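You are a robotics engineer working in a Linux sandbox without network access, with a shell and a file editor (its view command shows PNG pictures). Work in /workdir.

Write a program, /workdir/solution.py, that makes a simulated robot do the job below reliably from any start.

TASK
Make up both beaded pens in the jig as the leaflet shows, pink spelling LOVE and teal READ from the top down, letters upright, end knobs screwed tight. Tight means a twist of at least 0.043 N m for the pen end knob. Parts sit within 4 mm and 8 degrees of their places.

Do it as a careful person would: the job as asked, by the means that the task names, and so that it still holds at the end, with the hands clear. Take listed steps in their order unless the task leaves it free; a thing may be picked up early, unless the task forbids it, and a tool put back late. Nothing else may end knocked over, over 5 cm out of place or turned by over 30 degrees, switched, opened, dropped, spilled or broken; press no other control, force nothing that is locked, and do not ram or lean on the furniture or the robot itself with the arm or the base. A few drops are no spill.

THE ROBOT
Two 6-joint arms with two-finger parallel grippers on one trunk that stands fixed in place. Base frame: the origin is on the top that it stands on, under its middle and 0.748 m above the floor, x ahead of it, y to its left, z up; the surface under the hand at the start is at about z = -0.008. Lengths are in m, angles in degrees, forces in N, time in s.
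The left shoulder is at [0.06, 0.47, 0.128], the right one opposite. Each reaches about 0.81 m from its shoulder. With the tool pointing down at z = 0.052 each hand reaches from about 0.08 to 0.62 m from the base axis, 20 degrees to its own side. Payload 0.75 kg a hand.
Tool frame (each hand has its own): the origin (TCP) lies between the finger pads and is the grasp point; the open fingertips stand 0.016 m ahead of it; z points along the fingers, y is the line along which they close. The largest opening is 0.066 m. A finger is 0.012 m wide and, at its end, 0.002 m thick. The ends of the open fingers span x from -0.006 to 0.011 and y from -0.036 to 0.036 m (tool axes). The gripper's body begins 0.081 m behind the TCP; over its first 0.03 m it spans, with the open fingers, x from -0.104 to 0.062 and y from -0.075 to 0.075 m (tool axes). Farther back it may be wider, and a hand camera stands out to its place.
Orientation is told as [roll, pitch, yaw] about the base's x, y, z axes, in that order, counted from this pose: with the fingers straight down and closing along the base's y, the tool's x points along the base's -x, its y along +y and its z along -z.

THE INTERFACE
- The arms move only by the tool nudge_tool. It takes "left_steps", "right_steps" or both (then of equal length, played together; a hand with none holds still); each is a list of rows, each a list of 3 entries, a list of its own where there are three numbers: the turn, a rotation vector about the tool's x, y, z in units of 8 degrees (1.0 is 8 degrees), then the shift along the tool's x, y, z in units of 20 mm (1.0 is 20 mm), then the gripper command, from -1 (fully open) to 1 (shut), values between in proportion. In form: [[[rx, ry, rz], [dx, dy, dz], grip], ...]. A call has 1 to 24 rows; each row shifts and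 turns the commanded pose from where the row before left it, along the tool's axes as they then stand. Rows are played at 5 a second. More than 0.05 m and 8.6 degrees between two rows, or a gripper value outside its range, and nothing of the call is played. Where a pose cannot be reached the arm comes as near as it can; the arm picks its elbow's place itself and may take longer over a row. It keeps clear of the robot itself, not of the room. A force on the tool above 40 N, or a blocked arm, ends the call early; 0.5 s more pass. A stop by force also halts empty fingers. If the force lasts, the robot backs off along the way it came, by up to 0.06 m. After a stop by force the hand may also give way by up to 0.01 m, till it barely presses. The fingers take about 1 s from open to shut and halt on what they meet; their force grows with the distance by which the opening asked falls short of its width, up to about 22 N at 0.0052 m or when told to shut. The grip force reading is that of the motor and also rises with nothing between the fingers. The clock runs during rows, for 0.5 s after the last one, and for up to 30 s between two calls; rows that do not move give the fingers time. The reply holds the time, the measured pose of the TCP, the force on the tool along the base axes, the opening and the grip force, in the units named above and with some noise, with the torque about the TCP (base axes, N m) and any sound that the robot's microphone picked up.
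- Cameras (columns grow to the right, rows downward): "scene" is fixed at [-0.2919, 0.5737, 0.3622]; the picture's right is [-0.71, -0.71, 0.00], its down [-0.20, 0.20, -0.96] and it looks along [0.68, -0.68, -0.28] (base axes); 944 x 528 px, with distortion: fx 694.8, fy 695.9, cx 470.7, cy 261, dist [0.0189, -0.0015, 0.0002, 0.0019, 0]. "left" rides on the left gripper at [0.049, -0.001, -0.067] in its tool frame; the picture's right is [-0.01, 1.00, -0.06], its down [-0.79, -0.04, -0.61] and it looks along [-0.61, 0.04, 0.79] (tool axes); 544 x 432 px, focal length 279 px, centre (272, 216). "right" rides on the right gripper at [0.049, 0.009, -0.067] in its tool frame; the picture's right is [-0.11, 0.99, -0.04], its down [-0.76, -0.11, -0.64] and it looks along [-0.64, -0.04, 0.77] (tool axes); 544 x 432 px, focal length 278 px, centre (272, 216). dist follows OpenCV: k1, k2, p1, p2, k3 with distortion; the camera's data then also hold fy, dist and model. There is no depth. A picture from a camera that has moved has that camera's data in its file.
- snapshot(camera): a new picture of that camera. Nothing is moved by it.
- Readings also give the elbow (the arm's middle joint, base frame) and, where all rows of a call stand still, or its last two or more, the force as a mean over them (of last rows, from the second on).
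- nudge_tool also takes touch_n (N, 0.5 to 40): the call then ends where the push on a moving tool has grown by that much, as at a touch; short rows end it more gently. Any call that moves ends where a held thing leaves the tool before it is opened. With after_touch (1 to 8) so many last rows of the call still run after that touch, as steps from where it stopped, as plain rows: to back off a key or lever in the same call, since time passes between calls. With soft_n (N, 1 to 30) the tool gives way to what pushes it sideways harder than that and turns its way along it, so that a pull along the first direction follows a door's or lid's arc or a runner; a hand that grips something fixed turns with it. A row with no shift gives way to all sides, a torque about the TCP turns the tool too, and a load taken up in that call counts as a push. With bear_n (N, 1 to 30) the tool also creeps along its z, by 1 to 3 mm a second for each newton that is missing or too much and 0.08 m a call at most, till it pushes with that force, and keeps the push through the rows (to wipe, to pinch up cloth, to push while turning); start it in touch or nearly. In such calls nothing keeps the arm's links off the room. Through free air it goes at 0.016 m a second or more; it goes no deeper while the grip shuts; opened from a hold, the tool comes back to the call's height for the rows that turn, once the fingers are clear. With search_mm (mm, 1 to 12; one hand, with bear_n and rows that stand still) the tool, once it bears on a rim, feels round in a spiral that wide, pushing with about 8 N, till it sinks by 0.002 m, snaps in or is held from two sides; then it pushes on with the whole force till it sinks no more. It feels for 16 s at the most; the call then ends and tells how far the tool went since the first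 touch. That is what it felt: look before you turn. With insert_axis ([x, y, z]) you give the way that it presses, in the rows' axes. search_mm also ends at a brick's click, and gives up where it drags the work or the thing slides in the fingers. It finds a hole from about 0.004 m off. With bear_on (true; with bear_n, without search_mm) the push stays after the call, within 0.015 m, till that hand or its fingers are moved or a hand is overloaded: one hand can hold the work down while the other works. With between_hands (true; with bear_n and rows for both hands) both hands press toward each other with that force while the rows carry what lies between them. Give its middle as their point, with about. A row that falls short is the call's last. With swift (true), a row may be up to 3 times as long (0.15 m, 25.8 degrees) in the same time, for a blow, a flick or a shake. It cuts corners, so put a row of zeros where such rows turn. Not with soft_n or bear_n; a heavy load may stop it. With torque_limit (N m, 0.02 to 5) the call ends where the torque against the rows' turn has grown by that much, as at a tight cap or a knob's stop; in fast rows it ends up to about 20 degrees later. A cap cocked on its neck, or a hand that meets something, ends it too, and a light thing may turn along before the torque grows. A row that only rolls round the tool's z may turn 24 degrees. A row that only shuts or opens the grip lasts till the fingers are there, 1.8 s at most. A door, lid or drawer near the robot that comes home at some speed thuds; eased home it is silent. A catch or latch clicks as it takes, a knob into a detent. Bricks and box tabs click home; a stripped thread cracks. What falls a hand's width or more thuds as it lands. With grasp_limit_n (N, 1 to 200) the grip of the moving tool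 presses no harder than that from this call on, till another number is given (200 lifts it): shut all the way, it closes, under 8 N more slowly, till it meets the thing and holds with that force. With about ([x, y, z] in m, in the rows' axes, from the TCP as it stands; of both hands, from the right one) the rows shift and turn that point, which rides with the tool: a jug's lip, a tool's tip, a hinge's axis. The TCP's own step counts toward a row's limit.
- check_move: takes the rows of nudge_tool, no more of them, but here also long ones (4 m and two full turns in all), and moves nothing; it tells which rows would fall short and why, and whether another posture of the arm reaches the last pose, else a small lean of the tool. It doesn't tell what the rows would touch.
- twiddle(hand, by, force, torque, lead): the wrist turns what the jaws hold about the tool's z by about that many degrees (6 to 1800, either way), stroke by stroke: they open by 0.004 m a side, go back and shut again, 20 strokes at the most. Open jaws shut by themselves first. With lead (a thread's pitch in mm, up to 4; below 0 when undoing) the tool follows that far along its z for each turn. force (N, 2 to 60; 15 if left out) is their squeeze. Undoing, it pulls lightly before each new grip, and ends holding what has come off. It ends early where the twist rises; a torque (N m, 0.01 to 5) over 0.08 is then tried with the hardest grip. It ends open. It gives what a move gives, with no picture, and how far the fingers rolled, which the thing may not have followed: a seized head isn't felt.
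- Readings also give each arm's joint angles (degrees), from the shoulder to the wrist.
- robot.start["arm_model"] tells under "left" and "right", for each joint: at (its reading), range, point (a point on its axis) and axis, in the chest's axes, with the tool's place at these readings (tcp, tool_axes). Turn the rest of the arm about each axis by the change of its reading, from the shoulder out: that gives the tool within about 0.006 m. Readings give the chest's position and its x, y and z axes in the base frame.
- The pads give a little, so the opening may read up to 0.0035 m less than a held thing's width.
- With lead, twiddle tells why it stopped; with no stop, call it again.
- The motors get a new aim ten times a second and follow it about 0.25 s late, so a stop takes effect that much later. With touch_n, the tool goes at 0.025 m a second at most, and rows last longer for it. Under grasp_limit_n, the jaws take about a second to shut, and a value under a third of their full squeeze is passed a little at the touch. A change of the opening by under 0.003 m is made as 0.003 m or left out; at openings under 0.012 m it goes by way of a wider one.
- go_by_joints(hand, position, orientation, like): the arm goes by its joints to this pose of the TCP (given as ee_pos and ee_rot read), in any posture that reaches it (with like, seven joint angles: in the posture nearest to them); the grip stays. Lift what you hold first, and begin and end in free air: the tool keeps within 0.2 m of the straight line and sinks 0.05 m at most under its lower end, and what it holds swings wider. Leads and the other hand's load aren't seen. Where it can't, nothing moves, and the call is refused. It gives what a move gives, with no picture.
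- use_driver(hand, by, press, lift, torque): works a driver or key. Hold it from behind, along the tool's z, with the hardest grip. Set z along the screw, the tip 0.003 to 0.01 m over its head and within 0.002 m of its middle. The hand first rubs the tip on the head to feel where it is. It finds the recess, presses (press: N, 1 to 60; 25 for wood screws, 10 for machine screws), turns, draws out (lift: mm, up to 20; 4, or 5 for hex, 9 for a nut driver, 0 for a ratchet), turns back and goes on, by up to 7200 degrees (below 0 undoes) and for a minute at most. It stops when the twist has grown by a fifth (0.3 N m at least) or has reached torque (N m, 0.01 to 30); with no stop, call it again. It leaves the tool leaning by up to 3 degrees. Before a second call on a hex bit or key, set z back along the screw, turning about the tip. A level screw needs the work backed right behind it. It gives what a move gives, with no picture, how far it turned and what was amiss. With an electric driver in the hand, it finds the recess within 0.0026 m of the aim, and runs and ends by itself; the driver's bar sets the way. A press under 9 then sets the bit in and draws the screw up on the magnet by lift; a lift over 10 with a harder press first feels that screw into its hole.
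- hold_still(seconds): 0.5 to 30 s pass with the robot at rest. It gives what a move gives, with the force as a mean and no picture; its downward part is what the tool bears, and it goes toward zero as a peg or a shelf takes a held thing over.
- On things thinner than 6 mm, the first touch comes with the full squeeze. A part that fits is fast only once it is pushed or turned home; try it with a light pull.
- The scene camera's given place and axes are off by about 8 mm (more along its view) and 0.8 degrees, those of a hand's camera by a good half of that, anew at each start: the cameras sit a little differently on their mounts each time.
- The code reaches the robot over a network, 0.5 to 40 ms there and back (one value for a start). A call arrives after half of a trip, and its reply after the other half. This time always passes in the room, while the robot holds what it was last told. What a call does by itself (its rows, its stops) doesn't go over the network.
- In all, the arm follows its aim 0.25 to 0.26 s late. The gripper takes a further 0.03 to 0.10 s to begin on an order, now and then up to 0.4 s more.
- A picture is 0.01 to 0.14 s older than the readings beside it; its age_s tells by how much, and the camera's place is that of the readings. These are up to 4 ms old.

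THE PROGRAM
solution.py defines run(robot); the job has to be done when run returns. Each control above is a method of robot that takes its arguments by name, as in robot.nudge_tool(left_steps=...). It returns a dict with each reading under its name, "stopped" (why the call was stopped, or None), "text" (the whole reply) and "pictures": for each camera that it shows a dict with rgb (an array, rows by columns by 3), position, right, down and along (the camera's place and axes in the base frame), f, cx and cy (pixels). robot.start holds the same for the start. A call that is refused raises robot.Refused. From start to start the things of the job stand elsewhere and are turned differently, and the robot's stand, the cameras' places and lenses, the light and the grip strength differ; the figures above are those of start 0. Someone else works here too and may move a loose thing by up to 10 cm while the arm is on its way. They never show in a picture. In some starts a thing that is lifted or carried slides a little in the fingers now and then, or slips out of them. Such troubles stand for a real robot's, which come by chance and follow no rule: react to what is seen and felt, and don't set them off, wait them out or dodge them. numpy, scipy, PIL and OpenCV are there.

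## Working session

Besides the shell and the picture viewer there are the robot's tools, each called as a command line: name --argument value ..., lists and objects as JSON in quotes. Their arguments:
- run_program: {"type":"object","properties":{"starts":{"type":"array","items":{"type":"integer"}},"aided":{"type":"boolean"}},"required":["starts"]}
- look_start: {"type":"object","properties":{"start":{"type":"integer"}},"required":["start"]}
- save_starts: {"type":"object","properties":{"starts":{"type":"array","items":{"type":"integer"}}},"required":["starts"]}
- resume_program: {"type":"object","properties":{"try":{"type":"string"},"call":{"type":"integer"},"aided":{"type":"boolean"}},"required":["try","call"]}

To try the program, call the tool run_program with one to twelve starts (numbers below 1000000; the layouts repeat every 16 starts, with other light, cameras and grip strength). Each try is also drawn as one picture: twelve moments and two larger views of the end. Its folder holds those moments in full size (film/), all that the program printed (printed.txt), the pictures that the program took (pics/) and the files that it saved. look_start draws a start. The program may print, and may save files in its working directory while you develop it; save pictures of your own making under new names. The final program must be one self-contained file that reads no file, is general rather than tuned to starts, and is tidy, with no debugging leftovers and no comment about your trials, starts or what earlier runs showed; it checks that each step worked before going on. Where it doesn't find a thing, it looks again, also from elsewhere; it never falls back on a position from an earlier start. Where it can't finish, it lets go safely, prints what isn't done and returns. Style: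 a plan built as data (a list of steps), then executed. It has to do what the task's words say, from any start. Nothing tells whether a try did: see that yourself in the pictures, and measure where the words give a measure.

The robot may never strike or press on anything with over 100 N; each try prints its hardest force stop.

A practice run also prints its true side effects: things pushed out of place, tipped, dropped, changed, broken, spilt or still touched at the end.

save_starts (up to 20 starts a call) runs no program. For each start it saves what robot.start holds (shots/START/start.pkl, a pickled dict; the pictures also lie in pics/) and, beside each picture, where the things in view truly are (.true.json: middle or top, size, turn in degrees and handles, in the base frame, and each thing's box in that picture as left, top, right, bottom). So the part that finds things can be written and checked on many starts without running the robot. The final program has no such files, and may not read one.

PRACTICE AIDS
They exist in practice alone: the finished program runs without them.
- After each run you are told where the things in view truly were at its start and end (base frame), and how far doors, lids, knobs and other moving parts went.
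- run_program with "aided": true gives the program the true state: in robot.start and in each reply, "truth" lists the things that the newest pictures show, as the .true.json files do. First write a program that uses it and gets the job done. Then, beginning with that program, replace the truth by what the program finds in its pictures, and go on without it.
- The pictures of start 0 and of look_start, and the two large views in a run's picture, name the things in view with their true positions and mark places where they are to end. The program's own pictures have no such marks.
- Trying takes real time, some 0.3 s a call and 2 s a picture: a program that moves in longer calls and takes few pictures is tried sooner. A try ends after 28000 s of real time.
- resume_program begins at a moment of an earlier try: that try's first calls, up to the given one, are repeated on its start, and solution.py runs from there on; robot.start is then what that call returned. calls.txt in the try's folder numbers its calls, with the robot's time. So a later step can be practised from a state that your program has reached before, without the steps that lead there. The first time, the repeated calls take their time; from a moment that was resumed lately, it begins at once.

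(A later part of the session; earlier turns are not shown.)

View /workdir/v/a.png

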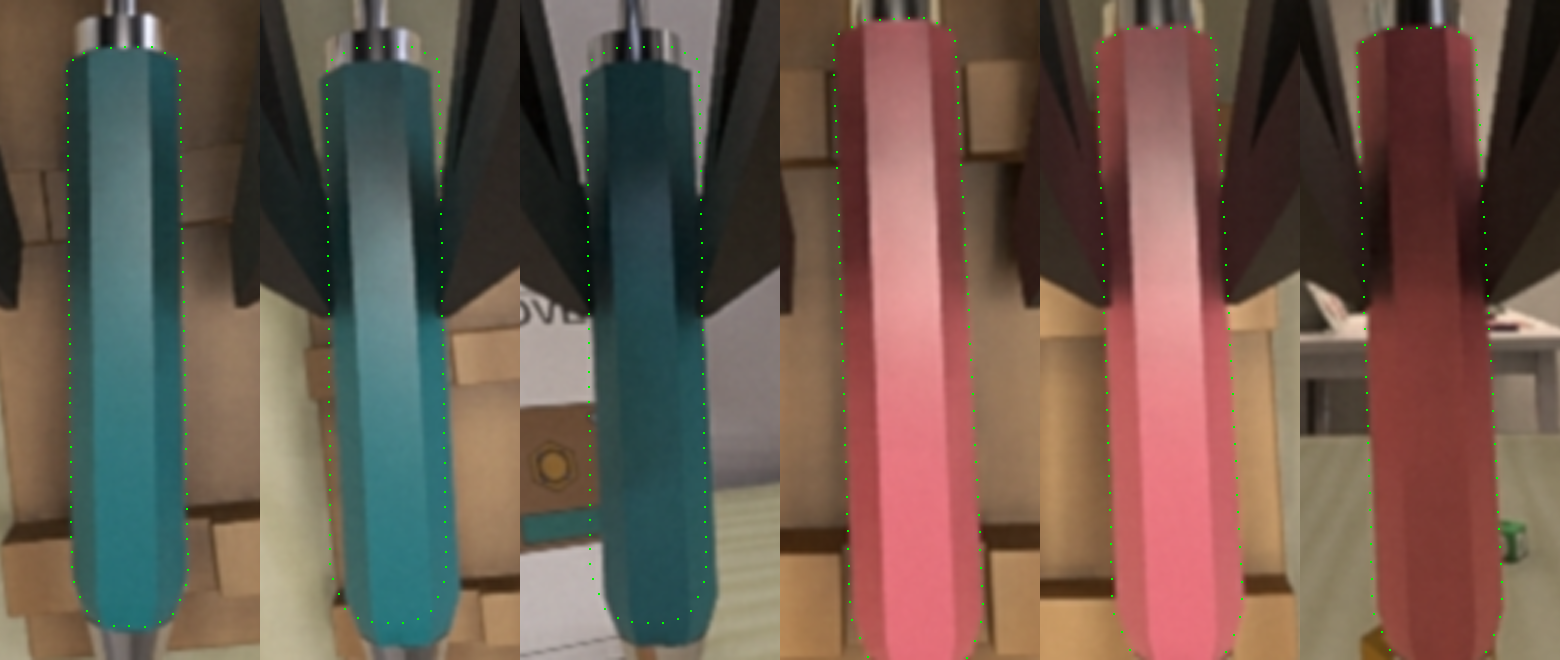

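```bash
cd /workdir && ls && wc -l src/*.py tools/* && cat src/0*.py src/1*.py
```

```text
exp
old
pics
runs
shots
solution.py
src
start0
tools
v
   144 src/10_geom.py
   150 src/20_shapes.py
   186 src/30_vision.py
   219 src/35_parts.py
    41 src/37_rod.py
   183 src/40_arm.py
   104 src/50_calib.py
   200 src/60_bench.py
   163 src/65_table.py
   238 src/70_hands.py
   233 src/80_job.py
     8 tools/a1.py
    12 tools/a2.py
    12 tools/build.py
    17 tools/c1.py
    64 tools/dbg.py
    13 tools/drawlay.py
     7 tools/ed.py
    14 tools/ev.py
    50 tools/f1.py
     3 tools/g.sh
     8 tools/j.py
    26 tools/j1.py
    74 tools/j2.py
    39 tools/j3.py
    10 tools/lay.py
   104 tools/layouts.pkl
    82 tools/lib.py
    14 tools/m.py
    21 tools/mklay.py
    14 tools/recal.py
    16 tools/s.py
    10 tools/t1.py
    22 tools/t10.py
    13 tools/t11.py
    13 tools/t12.py
    12 tools/t13.py
     8 tools/t14.py
    18 tools/t15.py
     6 tools/t16.py
     7 tools/t17.py
    25 tools/t18.py
    11 tools/t19.py
    10 tools/t2.py
    16 tools/t20.py
    11 tools/t21.py
    15 tools/t22.py
     9 tools/t23.py
    13 tools/t24.py
    22 tools/t25.py
    10 tools/t26.py
    11 tools/t27.py
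    13 tools/t3.py
     9 tools/t4.py
    25 tools/t5.py
    26 tools/t6.py
    15 tools/t7.py
    37 tools/t8.py
     8 tools/t9.py
  2864 total
"""Makes up two beaded pens in their jig.

The hand cameras are first set against the fingers and the jig, which tells where the
soft arms truly are. A plan of steps (barrels, beads, knobs) is then carried out; each
step looks for its part, watches it in the fingers and checks its own result.
"""
import itertools
from dataclasses import dataclass, replace

import cv2
import numpy as np
from numpy.linalg import inv, norm
from scipy.ndimage import binary_erosion, binary_fill_holes
from scipy.optimize import least_squares
from scipy.spatial.transform import Rotation

MM = 0.001
DEG = np.pi / 180
EX, EY, EZ = np.eye(3)


class Trouble(Exception):
    """Something did not work; the step in hand may be tried again."""


# ---------------------------------------------------------------- geometry

def unit(v):
    return v / np.maximum(norm(v, axis=-1, keepdims=True), 1e-12)


def wrap(angle, period=2 * np.pi):
    return (angle + period / 2) % period - period / 2


def angle_between(a, b):
    return np.arccos(np.clip(unit(a) @ unit(b), -1, 1))


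def turn(axis, angle):
    """Pose(s) turned about the coordinate axis 'x', 'y' or 'z'."""
    i, j = {"x": (1, 2), "y": (2, 0), "z": (0, 1)}[axis]
    pose = np.zeros(np.shape(angle) + (4, 4)) + np.eye(4)
    pose[..., i, i] = pose[..., j, j] = np.cos(angle)
    pose[..., j, i] = np.sin(angle)
    pose[..., i, j] = -pose[..., j, i]
    return pose


def shift(offset):
    pose = np.eye(4)
    pose[:3, 3] = offset
    return pose


def screw(six):
    """Pose from a shift and a rotation vector."""
    pose = shift(six[:3])
    pose[:3, :3] = cv2.Rodrigues(np.array(six[3:6], float))[0]
    return pose


def scaled(factor):
    return np.diag([factor, factor, factor, 1.0])


def carry(pose, points):
    return points @ pose[:3, :3].T + pose[:3, 3]


def rotvec(pose):
    return Rotation.from_matrix(pose[:3, :3]).as_rotvec()


def pose_error(goal, pose):
    """Shift and rotation vector, in base axes, that lead from pose to goal."""
    return np.r_[goal[:3, 3] - pose[:3, 3], rotvec(goal @ inv(pose))]


def frame(origin, z_axis, x_hint):
    pose = shift(origin)
    z_axis = unit(z_axis)
    y_axis = unit(np.cross(z_axis, x_hint))
    pose[:3, :3] = np.c_[np.cross(y_axis, z_axis), y_axis, z_axis]
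    return pose


def heading_of(vector):
    return np.arctan2(vector[1], vector[0])


# ---------------------------------------------------------------- the arms' build

SIDE = {"left": 1, "right": -1}
UPPER_ARM = np.array([0.05955, 0, 0.3])
FOREARM = 0.3
WRIST_TO_TCP = 0.1997
JOINT_RANGE = DEG * np.array([[-150, -85, 24, -165, 14, -168], [150, 67, 165, 165, 121, 168]])
TIPS = np.array([0.003, 0, 0.016])     # the middle between the fingertips, tool frame


def shoulder(hand):
    return np.array([0.06, 0.47 * SIDE[hand], 0.128])


def links(hand, q):
    """Poses of the shoulder, elbow, wrist and TCP for joint angles (..., 6)."""
    q = np.moveaxis(q, -1, 0)
    s = -SIDE[hand]
    upper = shift(shoulder(hand)) @ turn("z", s * q[0]) @ turn("y", q[1])
    elbow = upper @ shift(UPPER_ARM) @ turn("y", q[2])
    wrist = elbow @ shift(FOREARM * EZ) @ turn("z", s * q[3]) @ turn("y", q[4])
    return upper, elbow, wrist, wrist @ turn("z", s * q[5]) @ shift(WRIST_TO_TCP * EZ)


def forward(hand, q):
    return links(hand, q)[3]


def inverse(hand, pose):
    """Joint angles for a TCP pose; beyond reach they are those of a straight elbow."""
    s = -SIDE[hand]
    wrist = pose[:3, 3] - WRIST_TO_TCP * pose[:3, 2] - shoulder(hand)
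    upper, crank = norm(UPPER_ARM), np.arctan2(UPPER_ARM[0], UPPER_ARM[2])
    cosine = (wrist @ wrist - upper ** 2 - FOREARM ** 2) / (2 * upper * FOREARM)
    bend = np.arccos(np.clip(cosine, -1, 1))
    dip = (np.arctan2(norm(wrist[:2]), wrist[2])
           - np.arctan2(FOREARM * np.sin(bend), upper + FOREARM * np.cos(bend)))
    rest = (turn("z", heading_of(wrist)) @ turn("y", dip + bend)).T @ pose
    return np.array([s * heading_of(wrist), dip - crank, bend + crank,
                     s * heading_of(rest[:2, 2]), np.arccos(np.clip(rest[2, 2], -1, 1)),
                     s * np.arctan2(rest[2, 1], -rest[2, 0])])


def joint_room(q):
    """How far the joints stay inside their working range; negative outside it."""
    return min(np.min(q - JOINT_RANGE[0]), np.min(JOINT_RANGE[1] - q))


def hand_pose(tips, heading, lean=0.0):
    """Tool pose with the fingertips at a point, pointing down and leaning toward a heading."""
    return shift(tips) @ turn("z", heading) @ turn("y", np.pi - lean) @ shift(-TIPS)

cat: 'src/0*.py': No such file or directory
```

```bash
cd /workdir && cat src/20_shapes.py src/30_vision.py
```

```text
# ---------------------------------------------------------------- shapes
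# Sizes are nominal: the whole set is larger or smaller by one factor, measured on the jig.

SOCKET_Y = {"pink": 42 * MM, "teal": -42 * MM}
SOCKET_TOP = 55.3 * MM
SOCKET_RADIUS = 13.8 * MM
PLATE = MM * np.array([[-41.4, -79.3, 0], [33.0, 79.3, 13.5]])
BEAD_EDGE, BEAD_HOLE = 14.6 * MM, 2.68 * MM
KNOB_RADIUS, KNOB_HEIGHT = 7.55 * MM, 17 * MM
ROD_RADIUS = 2 * MM
PEN_SEAT = 65 * MM                             # a seated barrel's middle, above the table
PEN_TOP = 178 * MM                             # a finished pen's top, above the table
COLLAR_END, ROD_END = 37.5 * MM, 104 * MM      # along a pen from its barrel's middle
LABEL_X, LABEL_HALF = -30.85 * MM, MM * np.array([6.95, 22.85])


def rectangle(low, high):
    return np.array([[low[0], low[1]], [high[0], low[1]], [high[0], high[1]], [low[0], high[1]]])


def polygon(radius, corners, centre=(0, 0)):
    angles = np.arange(corners) * 2 * np.pi / corners
    return np.c_[np.cos(angles), np.sin(angles)] * radius + centre


def prism_corners(outline, bottom, top):
    return np.array([[*point, z] for point in outline for z in (bottom, top)])


def sides_of(outline):
    """Start, end and outward normal of each side of an anticlockwise polygon."""
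    return [(a, b, unit(np.array([b[1] - a[1], a[0] - b[0], 0])))
            for a, b in zip(outline, np.roll(outline, -1, 0))]


def level_edges(outline, z, faces):
    """Edges round a polygon; faces(normal) gives the normals of the faces that meet there."""
    return [([*a, z], [*b, z], *faces(normal)) for a, b, normal in sides_of(outline)]


def upright_edges(outline, bottom, top):
    sides = sides_of(outline)
    return [([*a, bottom], [*a, top], normal, sides[i - 1][2])
            for i, (a, _, normal) in enumerate(sides)]


class Faceted:
    """A shape of straight edges, each given by its ends and the normals of its two faces."""

    def __init__(self, edges, step, margin=0.0, creases=1.0):
        rows = []
        for a, b, first, second in np.array(edges, float):
            count = max(1, round(norm(b - a) / step))
            for t in margin + (1 - 2 * margin) * (np.arange(count) + 0.5) / count:
                rows.append([a + t * (b - a), unit(b - a), first, second])
        self.points, self.tangents, self.first, self.second = np.swapaxes(rows, 0, 1)
        self.creases = creases

    def outline(self, eye):
        """Edge points seen from eye: places, tangents, outward (on the rim) and weights."""
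        sight = unit(eye - self.points)
        facing = np.c_[(sight * self.first).sum(1), (sight * self.second).sum(1)]
        rim = facing.min(1) < 0
        weight = np.where(rim, 1.0, self.creases) * (facing.max(1) > 0.12)
        return self.points, self.tangents, (self.first + self.second) * rim[:, None], weight


class Convex:
    """A convex shape given by its corners, with edges that may be seen on its faces."""

    def __init__(self, corners, count, markings=None):
        self.corners, self.count, self.markings = corners, count, markings
        self.middle = corners.mean(0)

    def outline(self, eye):
        seen = carry(inv(frame(eye, self.middle - eye, np.array([0.5, 0.7, 0.2]))), self.corners)
        flat = seen[:, :2] / seen[:, 2:]
        loop = cv2.convexHull(np.float32(1000 * flat), returnPoints=False).ravel()
        loop = np.r_[loop, loop[0]]
        run = np.r_[0, np.cumsum(norm(np.diff(flat[loop], axis=0), axis=1))]
        at = np.interp((np.arange(self.count) + 0.5) / self.count * run[-1], run, range(len(run)))
        first, second = self.corners[loop[at.astype(int)]], self.corners[loop[at.astype(int) + 1]]
        points = first + (second - first) * (at % 1)[:, None]
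        outward = unit(np.cross(second - first, points - eye))
        rim = (points, np.cross(outward, unit(points - eye)), outward, np.ones(self.count))
        if self.markings is None:
            return rim
        return tuple(np.concatenate(pair) for pair in zip(rim, self.markings.outline(eye)))


def turned(profile, corners=24):
    """Corners of a shape turned about z from a profile of (radius, height) in mm."""
    return MM * np.vstack([np.c_[polygon(radius, corners), np.full(corners, height)]
                           for radius, height in profile])


def bead_shape(edge=BEAD_EDGE, rounding=0.9 * MM, hole=BEAD_HOLE):
    """A cube with rounded edges and a hole along z, about its middle."""
    signs = np.array(list(itertools.product((1, -1), repeat=3)))
    corner = edge / 2 + rounding * (unit(np.maximum(signs[:-1], 0)) - 1)
    mouths = [side for up in (1, -1) for side in
              level_edges(polygon(hole, 14), up * edge / 2, lambda n: (up * EZ, up * EZ))]
    return Convex((signs[:, None] * corner).reshape(-1, 3), 48, Faceted(mouths, 1.0))


def finger_shape(side):
    """The edges by which a finger's end stands out in its own camera."""
    near, tip, tip_in, tip_far, far = MM * np.array(
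        [[14.3, 14.99, -14], [8.3, 1.73, 16], [8.3, -0.06, 16], [-1.53, -0.06, 16.1],
         [-12.39, 2.97, -14]]) * [1, side, 1]
    toward_camera = unit(np.array([0.55, 0, -0.8]))
    edges = [(a, b, toward_camera + 0.1 * outward, 0.1 * outward - toward_camera)
             for a, b, outward in ((near, tip, EX + side * EY), (tip_in, tip_far, -side * EY),
                                   (tip_far, far, -side * EY))]
    return Faceted(edges, 2 * MM, margin=0.06)


def finger_hulls(width):
    """Convex pieces (corner points, tool frame) that cover both fingers."""
    sections = MM * np.array([
        [[8.4, -0.1, 16], [8.4, 1.8, 16], [-1.6, -0.1, 16.1], [-1.6, 1.8, 16]],
        [[17.6, 4.5, -30], [17.6, 22.1, -30], [-18.2, 4.5, -30], [-18.2, 22, -30]],
        [[31, 6, -48], [31, 28, -48], [-29, 7, -58], [-29, 28, -58]]])
    return [(np.vstack(sections[i:i + 2]) + width / 2 * EY) * [1, side, 1]
            for side in (1, -1) for i in (0, 1)]


def socket_shape():
    outer = polygon(SOCKET_RADIUS, 6)
    edges = (level_edges(outer, SOCKET_TOP, lambda n: (EZ, n))
             + level_edges(outer, PLATE[1, 2], lambda n: (n, -EZ))
             + upright_edges(outer, PLATE[1, 2], SOCKET_TOP)
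             + level_edges(polygon(9.4 * MM, 6), SOCKET_TOP, lambda n: (EZ, EZ)))
    return Faceted(edges, 3 * MM, margin=0.1, creases=0.6)


BEAD = bead_shape()
KNOB = Convex(turned([(7.2, -8.5), (7.55, -8), (7.55, 4), (6.6, 6), (4.2, 7.7), (1.5, 8.5)]), 48)
BARREL = Convex(turned([(5.3, -34), (7, -30), (7, 33)], 6), 90)
FINGERS = {side: finger_shape(side) for side in (1, -1)}
SOCKET = socket_shape()
SOCKET_HULL = prism_corners(polygon(SOCKET_RADIUS, 6), PLATE[1, 2], SOCKET_TOP)
PLATE_HULL = prism_corners(rectangle(*PLATE), *PLATE[:, 2])
PLATE_SHAPE = Faceted(level_edges(rectangle(*PLATE), PLATE[1, 2], lambda n: (EZ, n))
                      + level_edges(rectangle(*PLATE), 0, lambda n: (n, -EZ)),
                      4 * MM, margin=0.04, creases=0)
LABEL = Faceted(level_edges(rectangle(-LABEL_HALF, LABEL_HALF), PLATE[1, 2],
                            lambda n: (EZ + 0.01 * n, 0.01 * n - EZ)), 3 * MM, margin=0.05)


# ---------------------------------------------------------------- pictures

# Hue (degrees), its tolerance and the least saturation of each paint, after white balance.
PAINTS = {"pink": (335, 18, 0.22), "teal": (186, 22, 0.2), "red": (355, 15, 0.38),
          "orange": (26, 10, 0.45), "yellow": (50, 12, 0.42), "green": (133, 26, 0.24),
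          "blue": (217, 16, 0.33), "purple": (264, 22, 0.24), "gold": (42, 17, 0.38)}


def sample(image, pixels, how=cv2.INTER_LINEAR):
    pixels = pixels.astype(np.float32)
    if pixels.ndim == 2:
        return sample(image, pixels[None], how)[0]
    return cv2.remap(image, pixels[..., 0], pixels[..., 1], how)


class View:
    """A hand camera's picture with the posture that it was taken in."""

    def __init__(self, picture, arm):
        self.arm, self.q, self.width = arm, arm.q.copy(), arm.width
        self.focal = picture["f"]
        self.centre = np.array([picture["cx"], picture["cy"]]) - 0.5
        self.rgb = cv2.GaussianBlur(np.asarray(picture["rgb"], np.float32), (0, 0), 0.6)
        self.slopes = [cv2.Scharr(self.rgb, -1, *order) / 32 for order in ((1, 0), (0, 1))]
        self.tints = {}

    @property
    def pose(self):
        return self.arm.pose_at(self.q) @ self.arm.mount

    def project(self, points):
        """Pixels of points given in the camera's frame."""
        return points[..., :2] / np.maximum(points[..., 2:], 2 * MM) * self.focal + self.centre

    def pixels(self, points):
        return self.project(carry(inv(self.pose), points))

    def on_level(self, pixels, z):
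        """Where the rays through these pixels meet a level plane."""
        pose = self.pose
        flat = (np.asarray(pixels, float) - self.centre) / self.focal
        rays = np.concatenate([flat, np.ones_like(flat[..., :1])], -1) @ pose[:3, :3].T
        return pose[:3, 3] + rays * (z - pose[2, 3]) / np.minimum(rays[..., 2:], -1e-3)

    def covered(self, hulls, margin=2):
        """Mask of what convex bodies (corner points, camera frame) cover."""
        mask = np.zeros(self.rgb.shape[:2], np.uint8)
        for corners in hulls:
            if corners[:, 2].min() > 0:
                hull = cv2.convexHull(np.int32(np.round(self.project(corners))))
                cv2.fillConvexPoly(mask, hull, 1)
        return cv2.dilate(mask, np.ones((2 * margin + 1,) * 2, np.uint8)) > 0

    def clear(self, hulls=(), margin=2):
        """Mask of what neither the own fingers nor these bodies (base frame) hide."""
        own = [carry(inv(self.arm.mount), hull) for hull in finger_hulls(self.width)]
        to_camera = inv(self.pose)
        mask = ~self.covered(own + [carry(to_camera, hull) for hull in hulls], margin)
        mask[:2] = mask[-2:] = mask[:, :2] = mask[:, -2:] = False
        return mask.astype(np.float32)

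    def hsv(self):
        return cv2.cvtColor(self.rgb * np.float32(self.arm.balance / 255), cv2.COLOR_RGB2HSV)

    def tint(self, paint):
        """How much each pixel looks like that paint, from 0 to 1."""
        if paint not in self.tints:
            hue, saturation, value = cv2.split(self.hsv())
            if paint == "black":
                like = np.clip(1.5 - 1.5 * value / np.percentile(value, 70), 0, 1)
            elif paint in ("ink", "pit"):
                light = value if paint == "ink" else value * saturation
                ground = cv2.morphologyEx(light, cv2.MORPH_CLOSE, np.ones((15, 15)))
                like = np.clip(1.5 - 1.5 * light / (ground + 1e-3), 0, 1)
            elif paint == "white":
                like = (np.clip((0.4 - saturation) / 0.12, 0, 1)
                        * np.clip(5 * value / np.percentile(value, 70) - 1.7, 0, 1))
            else:
                middle, tolerance, least = PAINTS[paint]
                if paint == "gold":
                    ground = (saturation * np.cos((hue - middle) * DEG))[self.clear() > 0]
                    least += 0.5 * max(np.median(ground), 0)
                like = (np.clip(2 - 1.5 * abs(wrap(hue - middle, 360)) / tolerance, 0, 1)
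                        * np.clip(0.5 + (saturation - least) / 0.16, 0, 1) * (value > 0.1))
                if paint == "gold":
                    like = np.maximum(like, binary_erosion(binary_fill_holes(like > 0.4)))
            self.tints[paint] = like.astype(np.float32)
        return self.tints[paint]


def patches(mask, least):
    """Pixel lists (column, row) of the connected patches of a mask."""
    count, labels, stats, _ = cv2.connectedComponentsWithStats(mask.astype(np.uint8))
    return [np.argwhere(labels == i)[:, ::-1] for i in range(1, count)
            if stats[i, cv2.CC_STAT_AREA] >= least]


# ---------------------------------------------------------------- fitting shapes to pictures

@dataclass
class Sight:
    """A shape in a picture, with the mask of where it can be seen and its paint."""
    view: View
    shape: object
    clear: np.ndarray
    paint: str = None

    def match(self, pose, reach):
        """Seeks the picture's edges within reach (pixels) across the shape's edges."""
        view = self.view
        points, tangents, outward, weight = self.shape.outline(inv(pose)[:3, 3])
        pixels = view.project(carry(pose, points))
        seen = (weight > 0) & (sample(self.clear, pixels) > 0.99)
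        if not seen.any():
            return None
        points, pixels, outward, weight = points[seen], pixels[seen], outward[seen], weight[seen]
        along = view.project(carry(pose, points + 1e-4 * tangents[seen])) - pixels
        across = unit(along[:, ::-1] * [1, -1])
        out = view.project(carry(pose, points + 1e-4 * unit(outward))) - pixels
        across *= np.where((across * out).sum(1) < 0, -1, 1)[:, None]

        offsets = np.arange(-reach - 0.5, reach + 0.6, 0.5)
        probes = pixels[:, None] + across[:, None] * offsets[:, None]
        slope = sum(sample(image, probes, cv2.INTER_CUBIC) * across[:, None, i:i + 1]
                    for i, image in enumerate(view.slopes))
        strength = norm(slope, axis=-1)
        before, here, after = strength[:, :-2], strength[:, 1:-1], strength[:, 2:]
        probes = probes[:, 1:-1]
        peak = (here > before) & (here >= after) & (sample(self.clear, probes) > 0.5)
        bend = np.minimum(before - 2 * here + after, -1e-6)
        gaps = np.where(peak, offsets[1:-1] + 0.25 * (before - after) / bend, 0)
        score = peak * np.sqrt(here) * np.exp(-(gaps / reach) ** 2)
        if self.paint:
            tint, step = view.tint(self.paint), 1.5 * across[:, None]
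            fall = sample(tint, probes - step) - sample(tint, probes + step)
            score *= np.where(outward.any(1)[:, None], np.clip(0.25 + fall, 0.05, 1), 1)
        best = np.arange(len(points)), score.argmax(1)
        trust = np.clip((here[best] * peak[best] - 2.5) / 6, 0, 1)
        return points, across, gaps[best], weight, trust


@dataclass
class Fit:
    x: np.ndarray
    spread: np.ndarray      # standard deviation of each number of x
    found: np.ndarray       # for each sight, how many edge points lie on an edge of the picture
    sought: np.ndarray      # and how many were looked for

    def share(self, sights=slice(None)):
        return np.sum(self.found[sights]) / max(np.sum(self.sought[sights]), 6)


def fit_shapes(sights, poses, guess, sigma, reaches, prior=None):
    """Finds the numbers x at which each sight's shape, at poses(x), lies on its picture.

    poses(x) lists the shapes' poses in their cameras' frames. x starts at guess and is
    held to prior within about sigma; reaches are the search widths of the rounds.
    """
    x = np.array(guess, float)
    prior = x.copy() if prior is None else prior
    sigma = np.asarray(sigma, float)
    found, sought = np.zeros((2, len(sights)))
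    for reach in reaches:
        base = np.array(poses(x))
        change = np.array([poses(x + step) for step in np.diag(1e-3 * sigma)]) - base
        normal, pull = np.eye(len(x)), (prior - x) / sigma
        for i, sight in enumerate(sights):
            matched = sight.match(base[i], reach)
            if matched is None:
                found[i] = sought[i] = 0
                continue
            points, across, gaps, weight, trust = matched
            seen = carry(base[i], points)
            lever = np.c_[across, -(across * seen[:, :2]).sum(1) / seen[:, 2]]
            lever *= 1e3 * sight.view.focal / seen[:, 2:]
            outer = lever[:, :, None] * np.c_[points, np.ones(len(points))][:, None]
            jacobian = outer.reshape(-1, 12) @ change[:, i, :3].reshape(-1, 12).T
            noise = 0.25 * reach
            firm = weight * trust / (1 + (gaps / noise) ** 2) / (1.5 * noise) ** 2
            normal += jacobian.T @ (jacobian * firm[:, None])
            pull += jacobian.T @ (firm * gaps)
            found[i], sought[i] = weight @ (trust * np.exp(-gaps ** 2)), weight.sum()
        x += sigma * np.linalg.solve(normal, pull)
    return Fit(x, sigma * np.sqrt(np.diag(inv(normal))), found, sought)
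```

```bash
cd /workdir && cat src/35_parts.py src/37_rod.py src/40_arm.py
```

```text
# ---------------------------------------------------------------- recognising the parts

LETTERS = "LOVERAD"
GLYPHS = """
.#####.... ...####... .####.#### .########. .#######.. ..#####... .######...
.#####.... ..######.. .####.#### .########. .########. ..#####... .#######..
..###..... .###..###. .###...##. ..###..##. ..###.###. ...####... ..###.###.
..###..... .###..###. ..###.###. ..###..... ..###.###. ...#.###.. ..##..###.
..###..... .###..###. ..###.##.. ..#####... ..######.. ..##.###.. ..##..###.
..###..##. .###..###. ..###.##.. ..#####... ..######.. ..######.. ..##..###.
..###..##. .###..###. ...#####.. ..###..... ..###.##.. ..#######. ..##..###.
..###..##. .###..###. ...####... ..###..##. ..###.###. .##...###. ..###.###.
.########. ..######.. ...####... .########. .####.###. ####.##### .#######..
.########. ...####... ....##.... .########. .####.###. ####.##### .######...
"""


@dataclass(frozen=True)
class Kind:
    form: str
    paint: str
    letter: str = ""

    def __str__(self):
        return " ".join(filter(None, (self.paint, self.letter, self.form)))

    @property
    def shape(self):
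        return {"bead": BEAD, "knob": KNOB, "barrel": BARREL}[self.form]

    def prints(self):
        """What is not in the part's paint: square pictures, each with the frame of its face."""
        hole = cv2.circle(np.zeros((31, 31), np.float32), (15, 15), 5, 1.0, -1)
        if self.form != "bead":
            return [(hole, frame(-KNOB_HEIGHT / 2 * EZ, -EZ, EX))] * (self.form == "knob")
        glyph = [[sign == "#" for sign in row.split()[LETTERS.index(self.letter)]]
                 for row in GLYPHS.strip().splitlines()]
        letter = np.pad(np.kron(np.float32(glyph), np.ones((2, 2), np.float32)), 5)
        return ([(hole, frame(BEAD_EDGE / 2 * n, n, EX)) for n in (EZ, -EZ)]
                + [(letter, frame(BEAD_EDGE / 2 * n, n, np.cross(EZ, n)))
                   for n in (EX, EY, -EX, -EY)])


def sketch(view, kind, pose):
    """How a part would look: the corner of its window, its silhouette and its print there."""
    seen = inv(view.pose) @ pose
    pixels = view.project(carry(seen, kind.shape.corners))
    border = 3 + int(0.1 * np.ptp(pixels, axis=0).min())
    corner = np.floor(pixels.min(0)).astype(int) - border
    size = np.minimum(np.ceil(pixels.max(0)).astype(int) + border + 1 - corner, 500)
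    body = np.zeros(size[::-1], np.uint8)
    cv2.fillConvexPoly(body, cv2.convexHull(np.int32(16 * (pixels - corner))), 255, cv2.LINE_AA, 4)
    ink = np.zeros(size[::-1], np.float32)
    square = rectangle((-0.5, -0.5), (0.5, 0.5))
    for picture, face in kind.prints():
        face = seen @ face
        if unit(face[:3, 2]) @ unit(face[:3, 3]) < -0.15:
            quad = view.project(carry(face, BEAD_EDGE * np.c_[square, np.zeros(4)])) - corner
            warp = cv2.getPerspectiveTransform(
                np.float32((square * [1, -1] + 0.5) * len(picture) - 0.5), np.float32(quad))
            ink += cv2.warpPerspective(picture, warp, tuple(size))
    return corner, np.float32(body / 255), cv2.GaussianBlur(ink, (0, 0), 0.8)


def window(image, corner, size):
    return cv2.warpAffine(image, np.c_[np.eye(2), -corner], tuple(size), flags=cv2.INTER_NEAREST)


def correlation(seen, shown, expected, region):
    """Correlation of a pattern with what a picture shows of its region, for every shift."""
    def total(picture, pattern):
        return cv2.matchTemplate(shown * picture, region * pattern, cv2.TM_CCORR)

    area = np.maximum(total(1, 1), 1)
    mean_seen, mean_expected = total(seen, 1) / area, total(1, expected) / area
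    together = total(seen, expected) / area - mean_seen * mean_expected
    spread = (np.maximum(total(seen ** 2, 1) / area - mean_seen ** 2, 0.015)
              * np.maximum(total(1, expected ** 2) / area - mean_expected ** 2, 0.025))
    return together / np.sqrt(spread) * np.minimum(1, 2 * area / (region.sum() + 1))


def likeness(view, kind, pose, clear, reach=0):
    """How well the picture agrees with a part shifted by up to reach pixels, and that shift."""
    corner, body, ink = sketch(view, kind, pose)
    images = clear, view.tint(kind.paint), view.tint("ink" if kind.paint == "white" else "pit")
    shown, paint, marks = (window(image, corner - reach, np.add(body.shape[::-1], 2 * reach))
                           for image in images)
    rim = 5 + 2 * (min(body.shape) // 14)
    scores = []
    if kind.paint != "white":
        scores.append(correlation(paint, shown, body - 0.6 * ink,
                                  cv2.dilate(body, np.ones((rim, rim)))))
    if kind.form == "bead":
        scores.append(correlation(marks, shown, ink, cv2.erode(body, np.ones((3, 3)))))
    _, best, _, place = cv2.minMaxLoc(np.mean(scores, 0))
    return best, np.array(place) - reach


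def match_part(view, kind, poses, clear, within, level=True):
    """The best of some poses of a part, each moved by up to a distance, and its likeness.

    A part is moved on its level, or else at its distance from the camera.
    """
    camera, results = view.pose, []
    for pose in poses:
        seen = carry(inv(camera), pose[:3, 3])
        if seen[2] < 0.03 or abs(seen[:2]).max() > 1.2 * seen[2]:
            continue
        score, step = likeness(view, kind, pose, clear, int(within * view.focal / seen[2]) + 1)
        moved = pose.copy()
        moved[:3, 3] = (view.on_level(view.project(seen) + step, pose[2, 3]) if level else
                        carry(camera, seen + np.r_[step * seen[2] / view.focal, 0]))
        results.append((score, moved))
    return max(results, key=lambda result: result[0], default=(0.0, poses[0]))


def fit_pose(sights, pose, sigma, axes=np.eye(4), reaches=(4, 3, 2, 2), prior=None):
    """Sets shapes that share a pose onto their edges, starting from that pose.

    sigma tells how far it may shift (mm) from prior along these axes and turn (degrees).
    """
    cameras = [inv(sight.view.pose) for sight in sights]
    pivot = frame(pose[:3, 3], axes[:3, 2], axes[:3, 0])
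    rest = inv(pivot) @ pose
    offset = np.zeros(3) if prior is None else carry(inv(pivot), prior[:3, 3])
    fit = fit_shapes(sights, lambda x: [camera @ pivot @ screw(x) @ rest for camera in cameras],
                     np.zeros(6), np.repeat([MM, DEG], 3) * sigma, reaches, np.r_[offset, 0, 0, 0])
    return pivot @ screw(fit.x) @ rest, fit


def sight_of(view, kind, clear):
    return Sight(view, kind.shape, clear, None if kind.paint == "white" else kind.paint)


def lying(kind, place, heading, tilt, level, size):
    """The pose of a part that rests on a level with its axis tilted toward a heading."""
    pose = turn("z", heading) @ turn("y", tilt) @ turn("z", 90 * DEG) @ scaled(size)
    return shift([*place[:2], level - carry(pose, kind.shape.corners)[:, 2].min()]) @ pose


def tilt_of(pose):
    return angle_between(pose[:3, 2], EZ)


def on_side(pose):
    return 45 * DEG < tilt_of(pose) < 135 * DEG


def ways_to_lie(kind, place, level, size, tilts=(0, 90, 180), step=15):
    for tilt in tilts:
        for heading in range(0, 360 if tilt == 90 else 90 if kind.form == "bead" else 1, step):
            yield lying(kind, place, heading * DEG, tilt * DEG, level, size)


def fitting_colours(view, kind, pose, clear):
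    """From 0 to 1: whether a part's plain surface shows its paint, with bare table round it."""
    corner, body, ink = sketch(view, kind, pose)

    def share(paint, region):
        region = region * window(clear, corner, body.shape[::-1]) > 0.8
        return (window(view.tint(paint), corner, body.shape[::-1])[region].sum() + 2) / (region.sum() + 2)

    return (min(1, share(kind.paint, cv2.erode(body - ink, np.ones((2, 2)))) / 0.6)
            * min(1, 0.7 + 0.5 * share("white", 1 - cv2.dilate(body, np.ones((5, 5))))))


def judge(view, kind, poses, clear, within):
    """The best of some poses of a part on the table, with a mark from 0 to 1."""
    score, pose = match_part(view, kind, poses, clear, within)
    return score and score * fitting_colours(view, kind, pose, clear), pose


def glimpses(view, kind, clear, level, size, tilts):
    """Likeness and rough pose of what may be parts of a kind in a view of the table."""
    mask = np.uint8(view.tint("ink" if kind.paint == "white" else kind.paint) * clear > 0.45)
    mask = cv2.morphologyEx(mask, cv2.MORPH_CLOSE, np.ones((5, 5), np.uint8))
    for patch in patches(mask, 10):
        points = view.on_level(patch, level + 8 * MM)
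        middle = points.mean(0)
        breadth = np.sqrt(len(patch)) * carry(inv(view.pose), middle)[2] / view.focal
        if not (-0.02 < middle[0] < 0.57 and abs(middle[1]) < 0.66
                and norm(middle - view.pose[:3, 3]) < 0.42
                and breadth > (3 if kind.paint == "white" else 8) * MM):
            continue
        if kind.form == "barrel":
            along = np.linalg.svd(points - middle, full_matrices=False)[2][0]
            poses = [lying(kind, middle, heading_of(along), 90 * DEG, level + 10 * MM, size)]
        elif breadth < 30 * MM:
            poses = list(ways_to_lie(kind, middle, level, size, tilts, 30))
        else:
            continue
        score, pose = judge(view, kind, poses, clear, 7 * MM)
        if score > 0.45:
            yield score, pose


def showing(scenes, kind, pose):
    """The scenes that have a good view of a part at this pose."""
    return [(view, clear) for view, clear in scenes
            if sample(clear, view.pixels(carry(pose, kind.shape.corners))).mean() > 0.7
            and norm(pose[:3, 3] - view.pose[:3, 3]) < 0.42]


def sightings(scenes, kind, level, size, tilts=(0,)):
    """Marks and poses, best first, of what looks like a kind of part in all views that show it.

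    Each scene is a view with the mask of where the table is seen in it.
    """
    guesses = [guess for view, clear in scenes
               for guess in glimpses(view, kind, clear, level, size, tilts)]
    results = []
    for _, pose in sorted(guesses, key=lambda guess: -guess[0]):
        if all(norm(pose[:3, 3] - other[:3, 3]) > 12 * MM for _, other in results):
            marks = [judge(view, kind, [pose], clear, 3 * MM)[0]
                     for view, clear in showing(scenes, kind, pose)]
            results.append((np.mean(marks) if marks else 0.4, pose))
    return sorted(results, key=lambda result: -result[0])


# ---------------------------------------------------------------- a pen's bright rod

def rod_evidence(view, clear, ends, axes, length):
    """How clearly a view shows the outline of the last stretch of each of some rods.

    The rods are given by their ends and their axes, whose length is the size of the set.
    """
    eye = view.pose[:3, 3]
    domes = ends - ROD_RADIUS * axes
    side = unit(np.cross(axes, domes - eye))[:, None]
    up = unit(np.cross(domes - eye, side[:, 0]))[:, None]
    stem = domes[:, None] - np.linspace(0, length, 14)[:, None] * axes[:, None]
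    arc = np.linspace(-70, 70, 6)[:, None] * DEG
    stretches = (stem, side), (stem, -side), (domes[:, None], np.cos(arc) * up + np.sin(arc) * side)

    def edge(pixels, outward):
        across, down = (sample(slope, pixels) for slope in view.slopes)
        normal = norm(across * outward[..., :1] + down * outward[..., 1:], axis=-1)
        strength = np.maximum(1.5 * normal - 0.5 * np.hypot(*norm([across, down], axis=-1)), 0)
        return strength / (strength + 7) * sample(clear, pixels)

    marks = []
    for middles, outward in stretches:
        rim = view.pixels(middles + ROD_RADIUS * norm(axes[0]) * outward)
        outward = unit(rim - view.pixels(middles))
        marks.append(np.mean(edge(rim, outward) - 0.5 * edge(rim + 2.5 * outward, outward), 1))
    return (np.sum(marks, 0) + np.min(marks, 0)) / 4


def find_rod_end(scenes, pen, length, within):
    """Where the rod ends of a pen that has about this pose, and how clearly it is seen there."""
    pivot, guess = carry(pen, np.outer([-25 * MM, ROD_END], EZ))
    for reach, step in ((within, 0.5 * MM), (np.full(3, 0.5 * MM), 0.1 * MM)):
        grid = np.meshgrid(*(np.arange(-far, far + step / 2, step) for far in reach))
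        ends = guess + np.stack(grid, -1).reshape(-1, 3)
        marks = np.mean([rod_evidence(view, clear, ends, norm(pen[:3, 2]) * unit(ends - pivot), length)
                         for view, clear in scenes], 0)
        guess = ends[marks.argmax()]
    return guess, marks.max()


# ---------------------------------------------------------------- one arm

# A joint follows its command only once that leads or trails it by about this much.
PLAY = DEG * np.array([[-0.16, -0.9, -0.38, -0.05, -0.18, -0.15],
                       [0.16, 0.4, 0.38, 0.05, 0.1, 0.15]])
# How large the errors of an arm may be: of its joints, its foot's place and its camera's seat.
ERROR_SIGMA = np.r_[DEG * np.array([0.9, 0.5, 0.4, 3, 2, 3]),
                    MM * np.array([4, 4, 1.5]), DEG * np.array([0.25, 0.25, 0.1]),
                    MM * np.array([0.4, 0.4, 0.8]), DEG * np.array([0.15, 0.2, 0.1])]
FULL_OPENING = 0.066
# Balls (x, y, z, radius in the tool frame) that cover the hand, and one finger when shut.
HAND_BALLS = MM * np.array([[51, 0, -73, 16], [-90, 0, -115, 32], [-45, 0, -120, 22],
                            *([0, y, -88, 24] for y in (-61, -30, 0, 30, 61)),
                            [0, 0, -120, 30], [0, 0, -155, 38], [0, 0, -200, 42]])
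FINGER_BALLS = MM * np.array([[1, 1, 14, 3], [6, 1, 14, 3], [-1, 2.5, 8, 4.5], [6, 2.5, 8, 4.5],
                              [-2, 5, 0, 6.5], [6, 5, 0, 6.5], [1, 7, -12, 13], [0, 12, -28, 18],
                              [0, 16, -50, 27]])
GAZE = np.array([-0.37, 0, 0.93])      # where the camera sees past the fingers, tool frame


def camera_pose(picture):
    return frame(np.array(picture["position"]), np.array(picture["along"]),
                 np.array(picture["right"]))


class Arm:
    """Moves one arm and knows, once calibrated, where its tool and camera truly are."""

    def __init__(self, robot, hand):
        self.robot, self.hand = robot, hand
        self.errors = np.zeros(len(ERROR_SIGMA))
        self.lead = np.zeros(6)
        self.balance = np.ones(3)
        self.load = np.zeros((0, 4))
        self.note(robot.start)
        self.opening = self.width
        self.told_mount = inv(forward(hand, self.q)) @ camera_pose(self.picture())
        self.mount = self.told_mount

    def picture(self):
        return self.robot.snapshot(camera=self.hand)["pictures"][self.hand]

    def note(self, reply):
        def reading(name):
            return np.array(reply[f"{self.hand}_{name}"])

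        roll, pitch, yaw = DEG * reading("ee_rot")
        told = (shift(reading("ee_pos")) @ turn("z", yaw) @ turn("y", pitch) @ turn("x", roll)
                @ turn("y", np.pi))
        self.q = inverse(self.hand, told)
        self.width = float(reading("gripper_width"))
        self.force = reading("ft_force")
        self.reply = reply

    def look(self):
        picture = self.picture()
        self.q = inverse(self.hand, camera_pose(picture) @ inv(self.told_mount))
        return View(picture, self)

    def pose_at(self, q, errors=None):
        offsets, foot, seat = np.split(self.errors if errors is None else errors, 3)
        return self.footing(foot) @ forward(self.hand, q + offsets) @ screw(seat)

    def footing(self, error):
        return shift(shoulder(self.hand)) @ screw(error) @ shift(-shoulder(self.hand))

    @property
    def pose(self):
        return self.pose_at(self.q)

    def joints_for(self, pose):
        offsets, foot, seat = np.split(self.errors, 3)
        return inverse(self.hand, inv(self.footing(foot)) @ pose @ inv(screw(seat))) - offsets

    def reaches(self, pose):
        return joint_room(self.joints_for(pose)) > 0

    def balls(self, q, opening=None):
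        """Middles (..., count, 3) and radii of balls that cover the arm and its load."""
        upper, elbow, wrist, tcp = links(self.hand, q + self.errors[:6])
        finger = FINGER_BALLS + [0, (opening or max(self.opening, self.width)) / 2, 0, 0]
        balls = np.vstack([HAND_BALLS, finger, finger * [1, -1, 1, 1], self.load])
        parts = np.linspace(0.2, 1, 5)
        middles = [tcp[..., :3, :3] @ balls[:, :3].T + tcp[..., :3, 3:]]
        middles += [a[..., :3, 3:] * (1 - parts) + b[..., :3, 3:] * parts
                    for a, b in ((wrist, elbow), (elbow, upper))]
        middles = np.swapaxes(np.concatenate(middles, -1), -1, -2)
        return carry(self.footing(self.errors[6:12]), middles), np.r_[balls[:, 3], [0.05] * 10]

    def aimed_at(self, target, distance, heading, lean, roll=0.0):
        """The tool pose from which the camera sees a point clear of the fingers."""
        pose = hand_pose(np.zeros(3), heading, lean) @ turn("z", roll)
        return shift(target - carry(pose, self.mount[:3, 3] + distance * GAZE)) @ pose

    def bearing(self, point):
        return heading_of(point - shoulder(self.hand))

    def send(self, rows, **options):
        """Plays rows of (turn, shift)."""
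        grip = float(np.clip(1 - 2 * self.opening / FULL_OPENING, -1, 1))
        steps = [[(row[:3] / (8 * DEG)).tolist(), (row[3:] / 0.02).tolist(), grip] for row in rows]
        for first in range(0, len(steps), 24):
            options[f"{self.hand}_steps"] = steps[first:first + 24]
            self.note(self.robot.nudge_tool(**options))
            if self.reply["stopped"]:
                self.lead = np.zeros(6)
                raise Trouble(self.reply["stopped"])

    def follow(self, path, stride=0.035, rest=2, **options):
        """Goes through joint postures, leading each joint by its play."""
        aims, at, lead = [self.q + self.lead], self.q, self.lead
        for q in path:
            lead = np.where(abs(q - at) < 0.02 * DEG, lead, np.where(q > at, PLAY[1], PLAY[0]))
            probe = forward(self.hand, np.linspace(aims[-1], q + lead, 9))
            moves = np.array([pose_error(b, a) for a, b in zip(probe, probe[1:])])
            count = max(8 * norm(moves[:, :3], axis=1).max() / stride,
                        8 * norm(moves[:, 3:], axis=1).max() / (7.5 * DEG),
                        abs(q - at).max() / (10 * DEG))
            aims += list(np.linspace(aims[-1], q + lead, int(count) + 2)[1:])
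            at = q
        poses = forward(self.hand, np.array(aims))
        rows = [np.r_[rotvec(step), step[:3, 3]] for step in inv(poses[:-1]) @ poses[1:]]
        self.lead = lead
        self.send(rows + [np.zeros(6)] * rest, **options)

    def line_to(self, goal):
        """Joint postures along the straight way to a pose."""
        start = self.pose
        error = pose_error(goal, start)
        count = int(max(norm(error[:3]) / 0.015, norm(error[3:]) / (6 * DEG))) + 1
        path = []
        for part in np.arange(1, count + 1) / count:
            pose = screw(np.r_[0, 0, 0, part * error[3:]]) @ start
            pose[:3, 3] = start[:3, 3] + part * error[:3]
            path.append(self.joints_for(pose))
        return path

    def slide(self, goal, stride=0.016, **options):
        self.follow(self.line_to(goal), stride, **options)

    def correct(self, goal, slack, **options):
        """One small move toward a pose that spares the joints with much play from reversing.

        slack tells how much each of the six errors (base axes, at the fingertips) matters.
        """
        pose = self.pose @ shift(TIPS)
        error = pose_error(goal @ shift(TIPS), pose) / slack
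        jacobian = np.array([pose_error(self.pose_at(self.q + step) @ shift(TIPS), pose)
                             for step in 1e-4 * np.eye(6)]).T / 1e-4 / slack[:, None]
        choices = []
        for frozen in itertools.product((0, 1), repeat=3):
            stiff = np.diag(0.7 / DEG + 1e5 * np.r_[frozen, 0, 0, 0])
            move = np.linalg.solve(jacobian.T @ jacobian + stiff ** 2, jacobian.T @ error)
            reverses = (move * self.lead <= 0) & (abs(move) > 0.02 * DEG)
            doubt = norm(jacobian, axis=0) * 0.15 * (PLAY[1] - PLAY[0]) * reverses
            choices.append((norm(jacobian @ move - error) ** 2 + doubt @ doubt, move))
        move = min(choices, key=lambda choice: choice[0])[1]
        self.follow([self.q + move], 0.008, **options)

    def settle(self, goal, across=0.5 * MM, height=1.5 * MM, rounds=8):
        """Creeps to a pose till the fingertips are within the tolerances; gives the last view."""
        slack = np.r_[across, across, height, np.full(3, 1.0 * DEG)]
        for _ in range(rounds):
            if self.force[2] > 18:
                raise Trouble(f"the {self.hand} hand bears on something")
            view = self.look()
            error = pose_error(goal @ shift(TIPS), self.pose @ shift(TIPS))
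            if norm(error[:2]) < across and abs(error[2]) < height and norm(error[3:]) < 1.5 * DEG:
                return view
            self.correct(goal, slack)
        return self.look()

    def grip(self, opening, **options):
        self.opening = opening
        self.send([np.zeros(6)] * 2, **options)

    def twist(self, count):
        """The torque against a clockwise roll of the tool, as the mean of some readings."""
        torques = [self.robot.hold_still(seconds=0.5)[f"{self.hand}_wrist_torque"]
                   for _ in range(count)]
        return -np.mean(torques, 0) @ forward(self.hand, self.q)[:3, 2]
```

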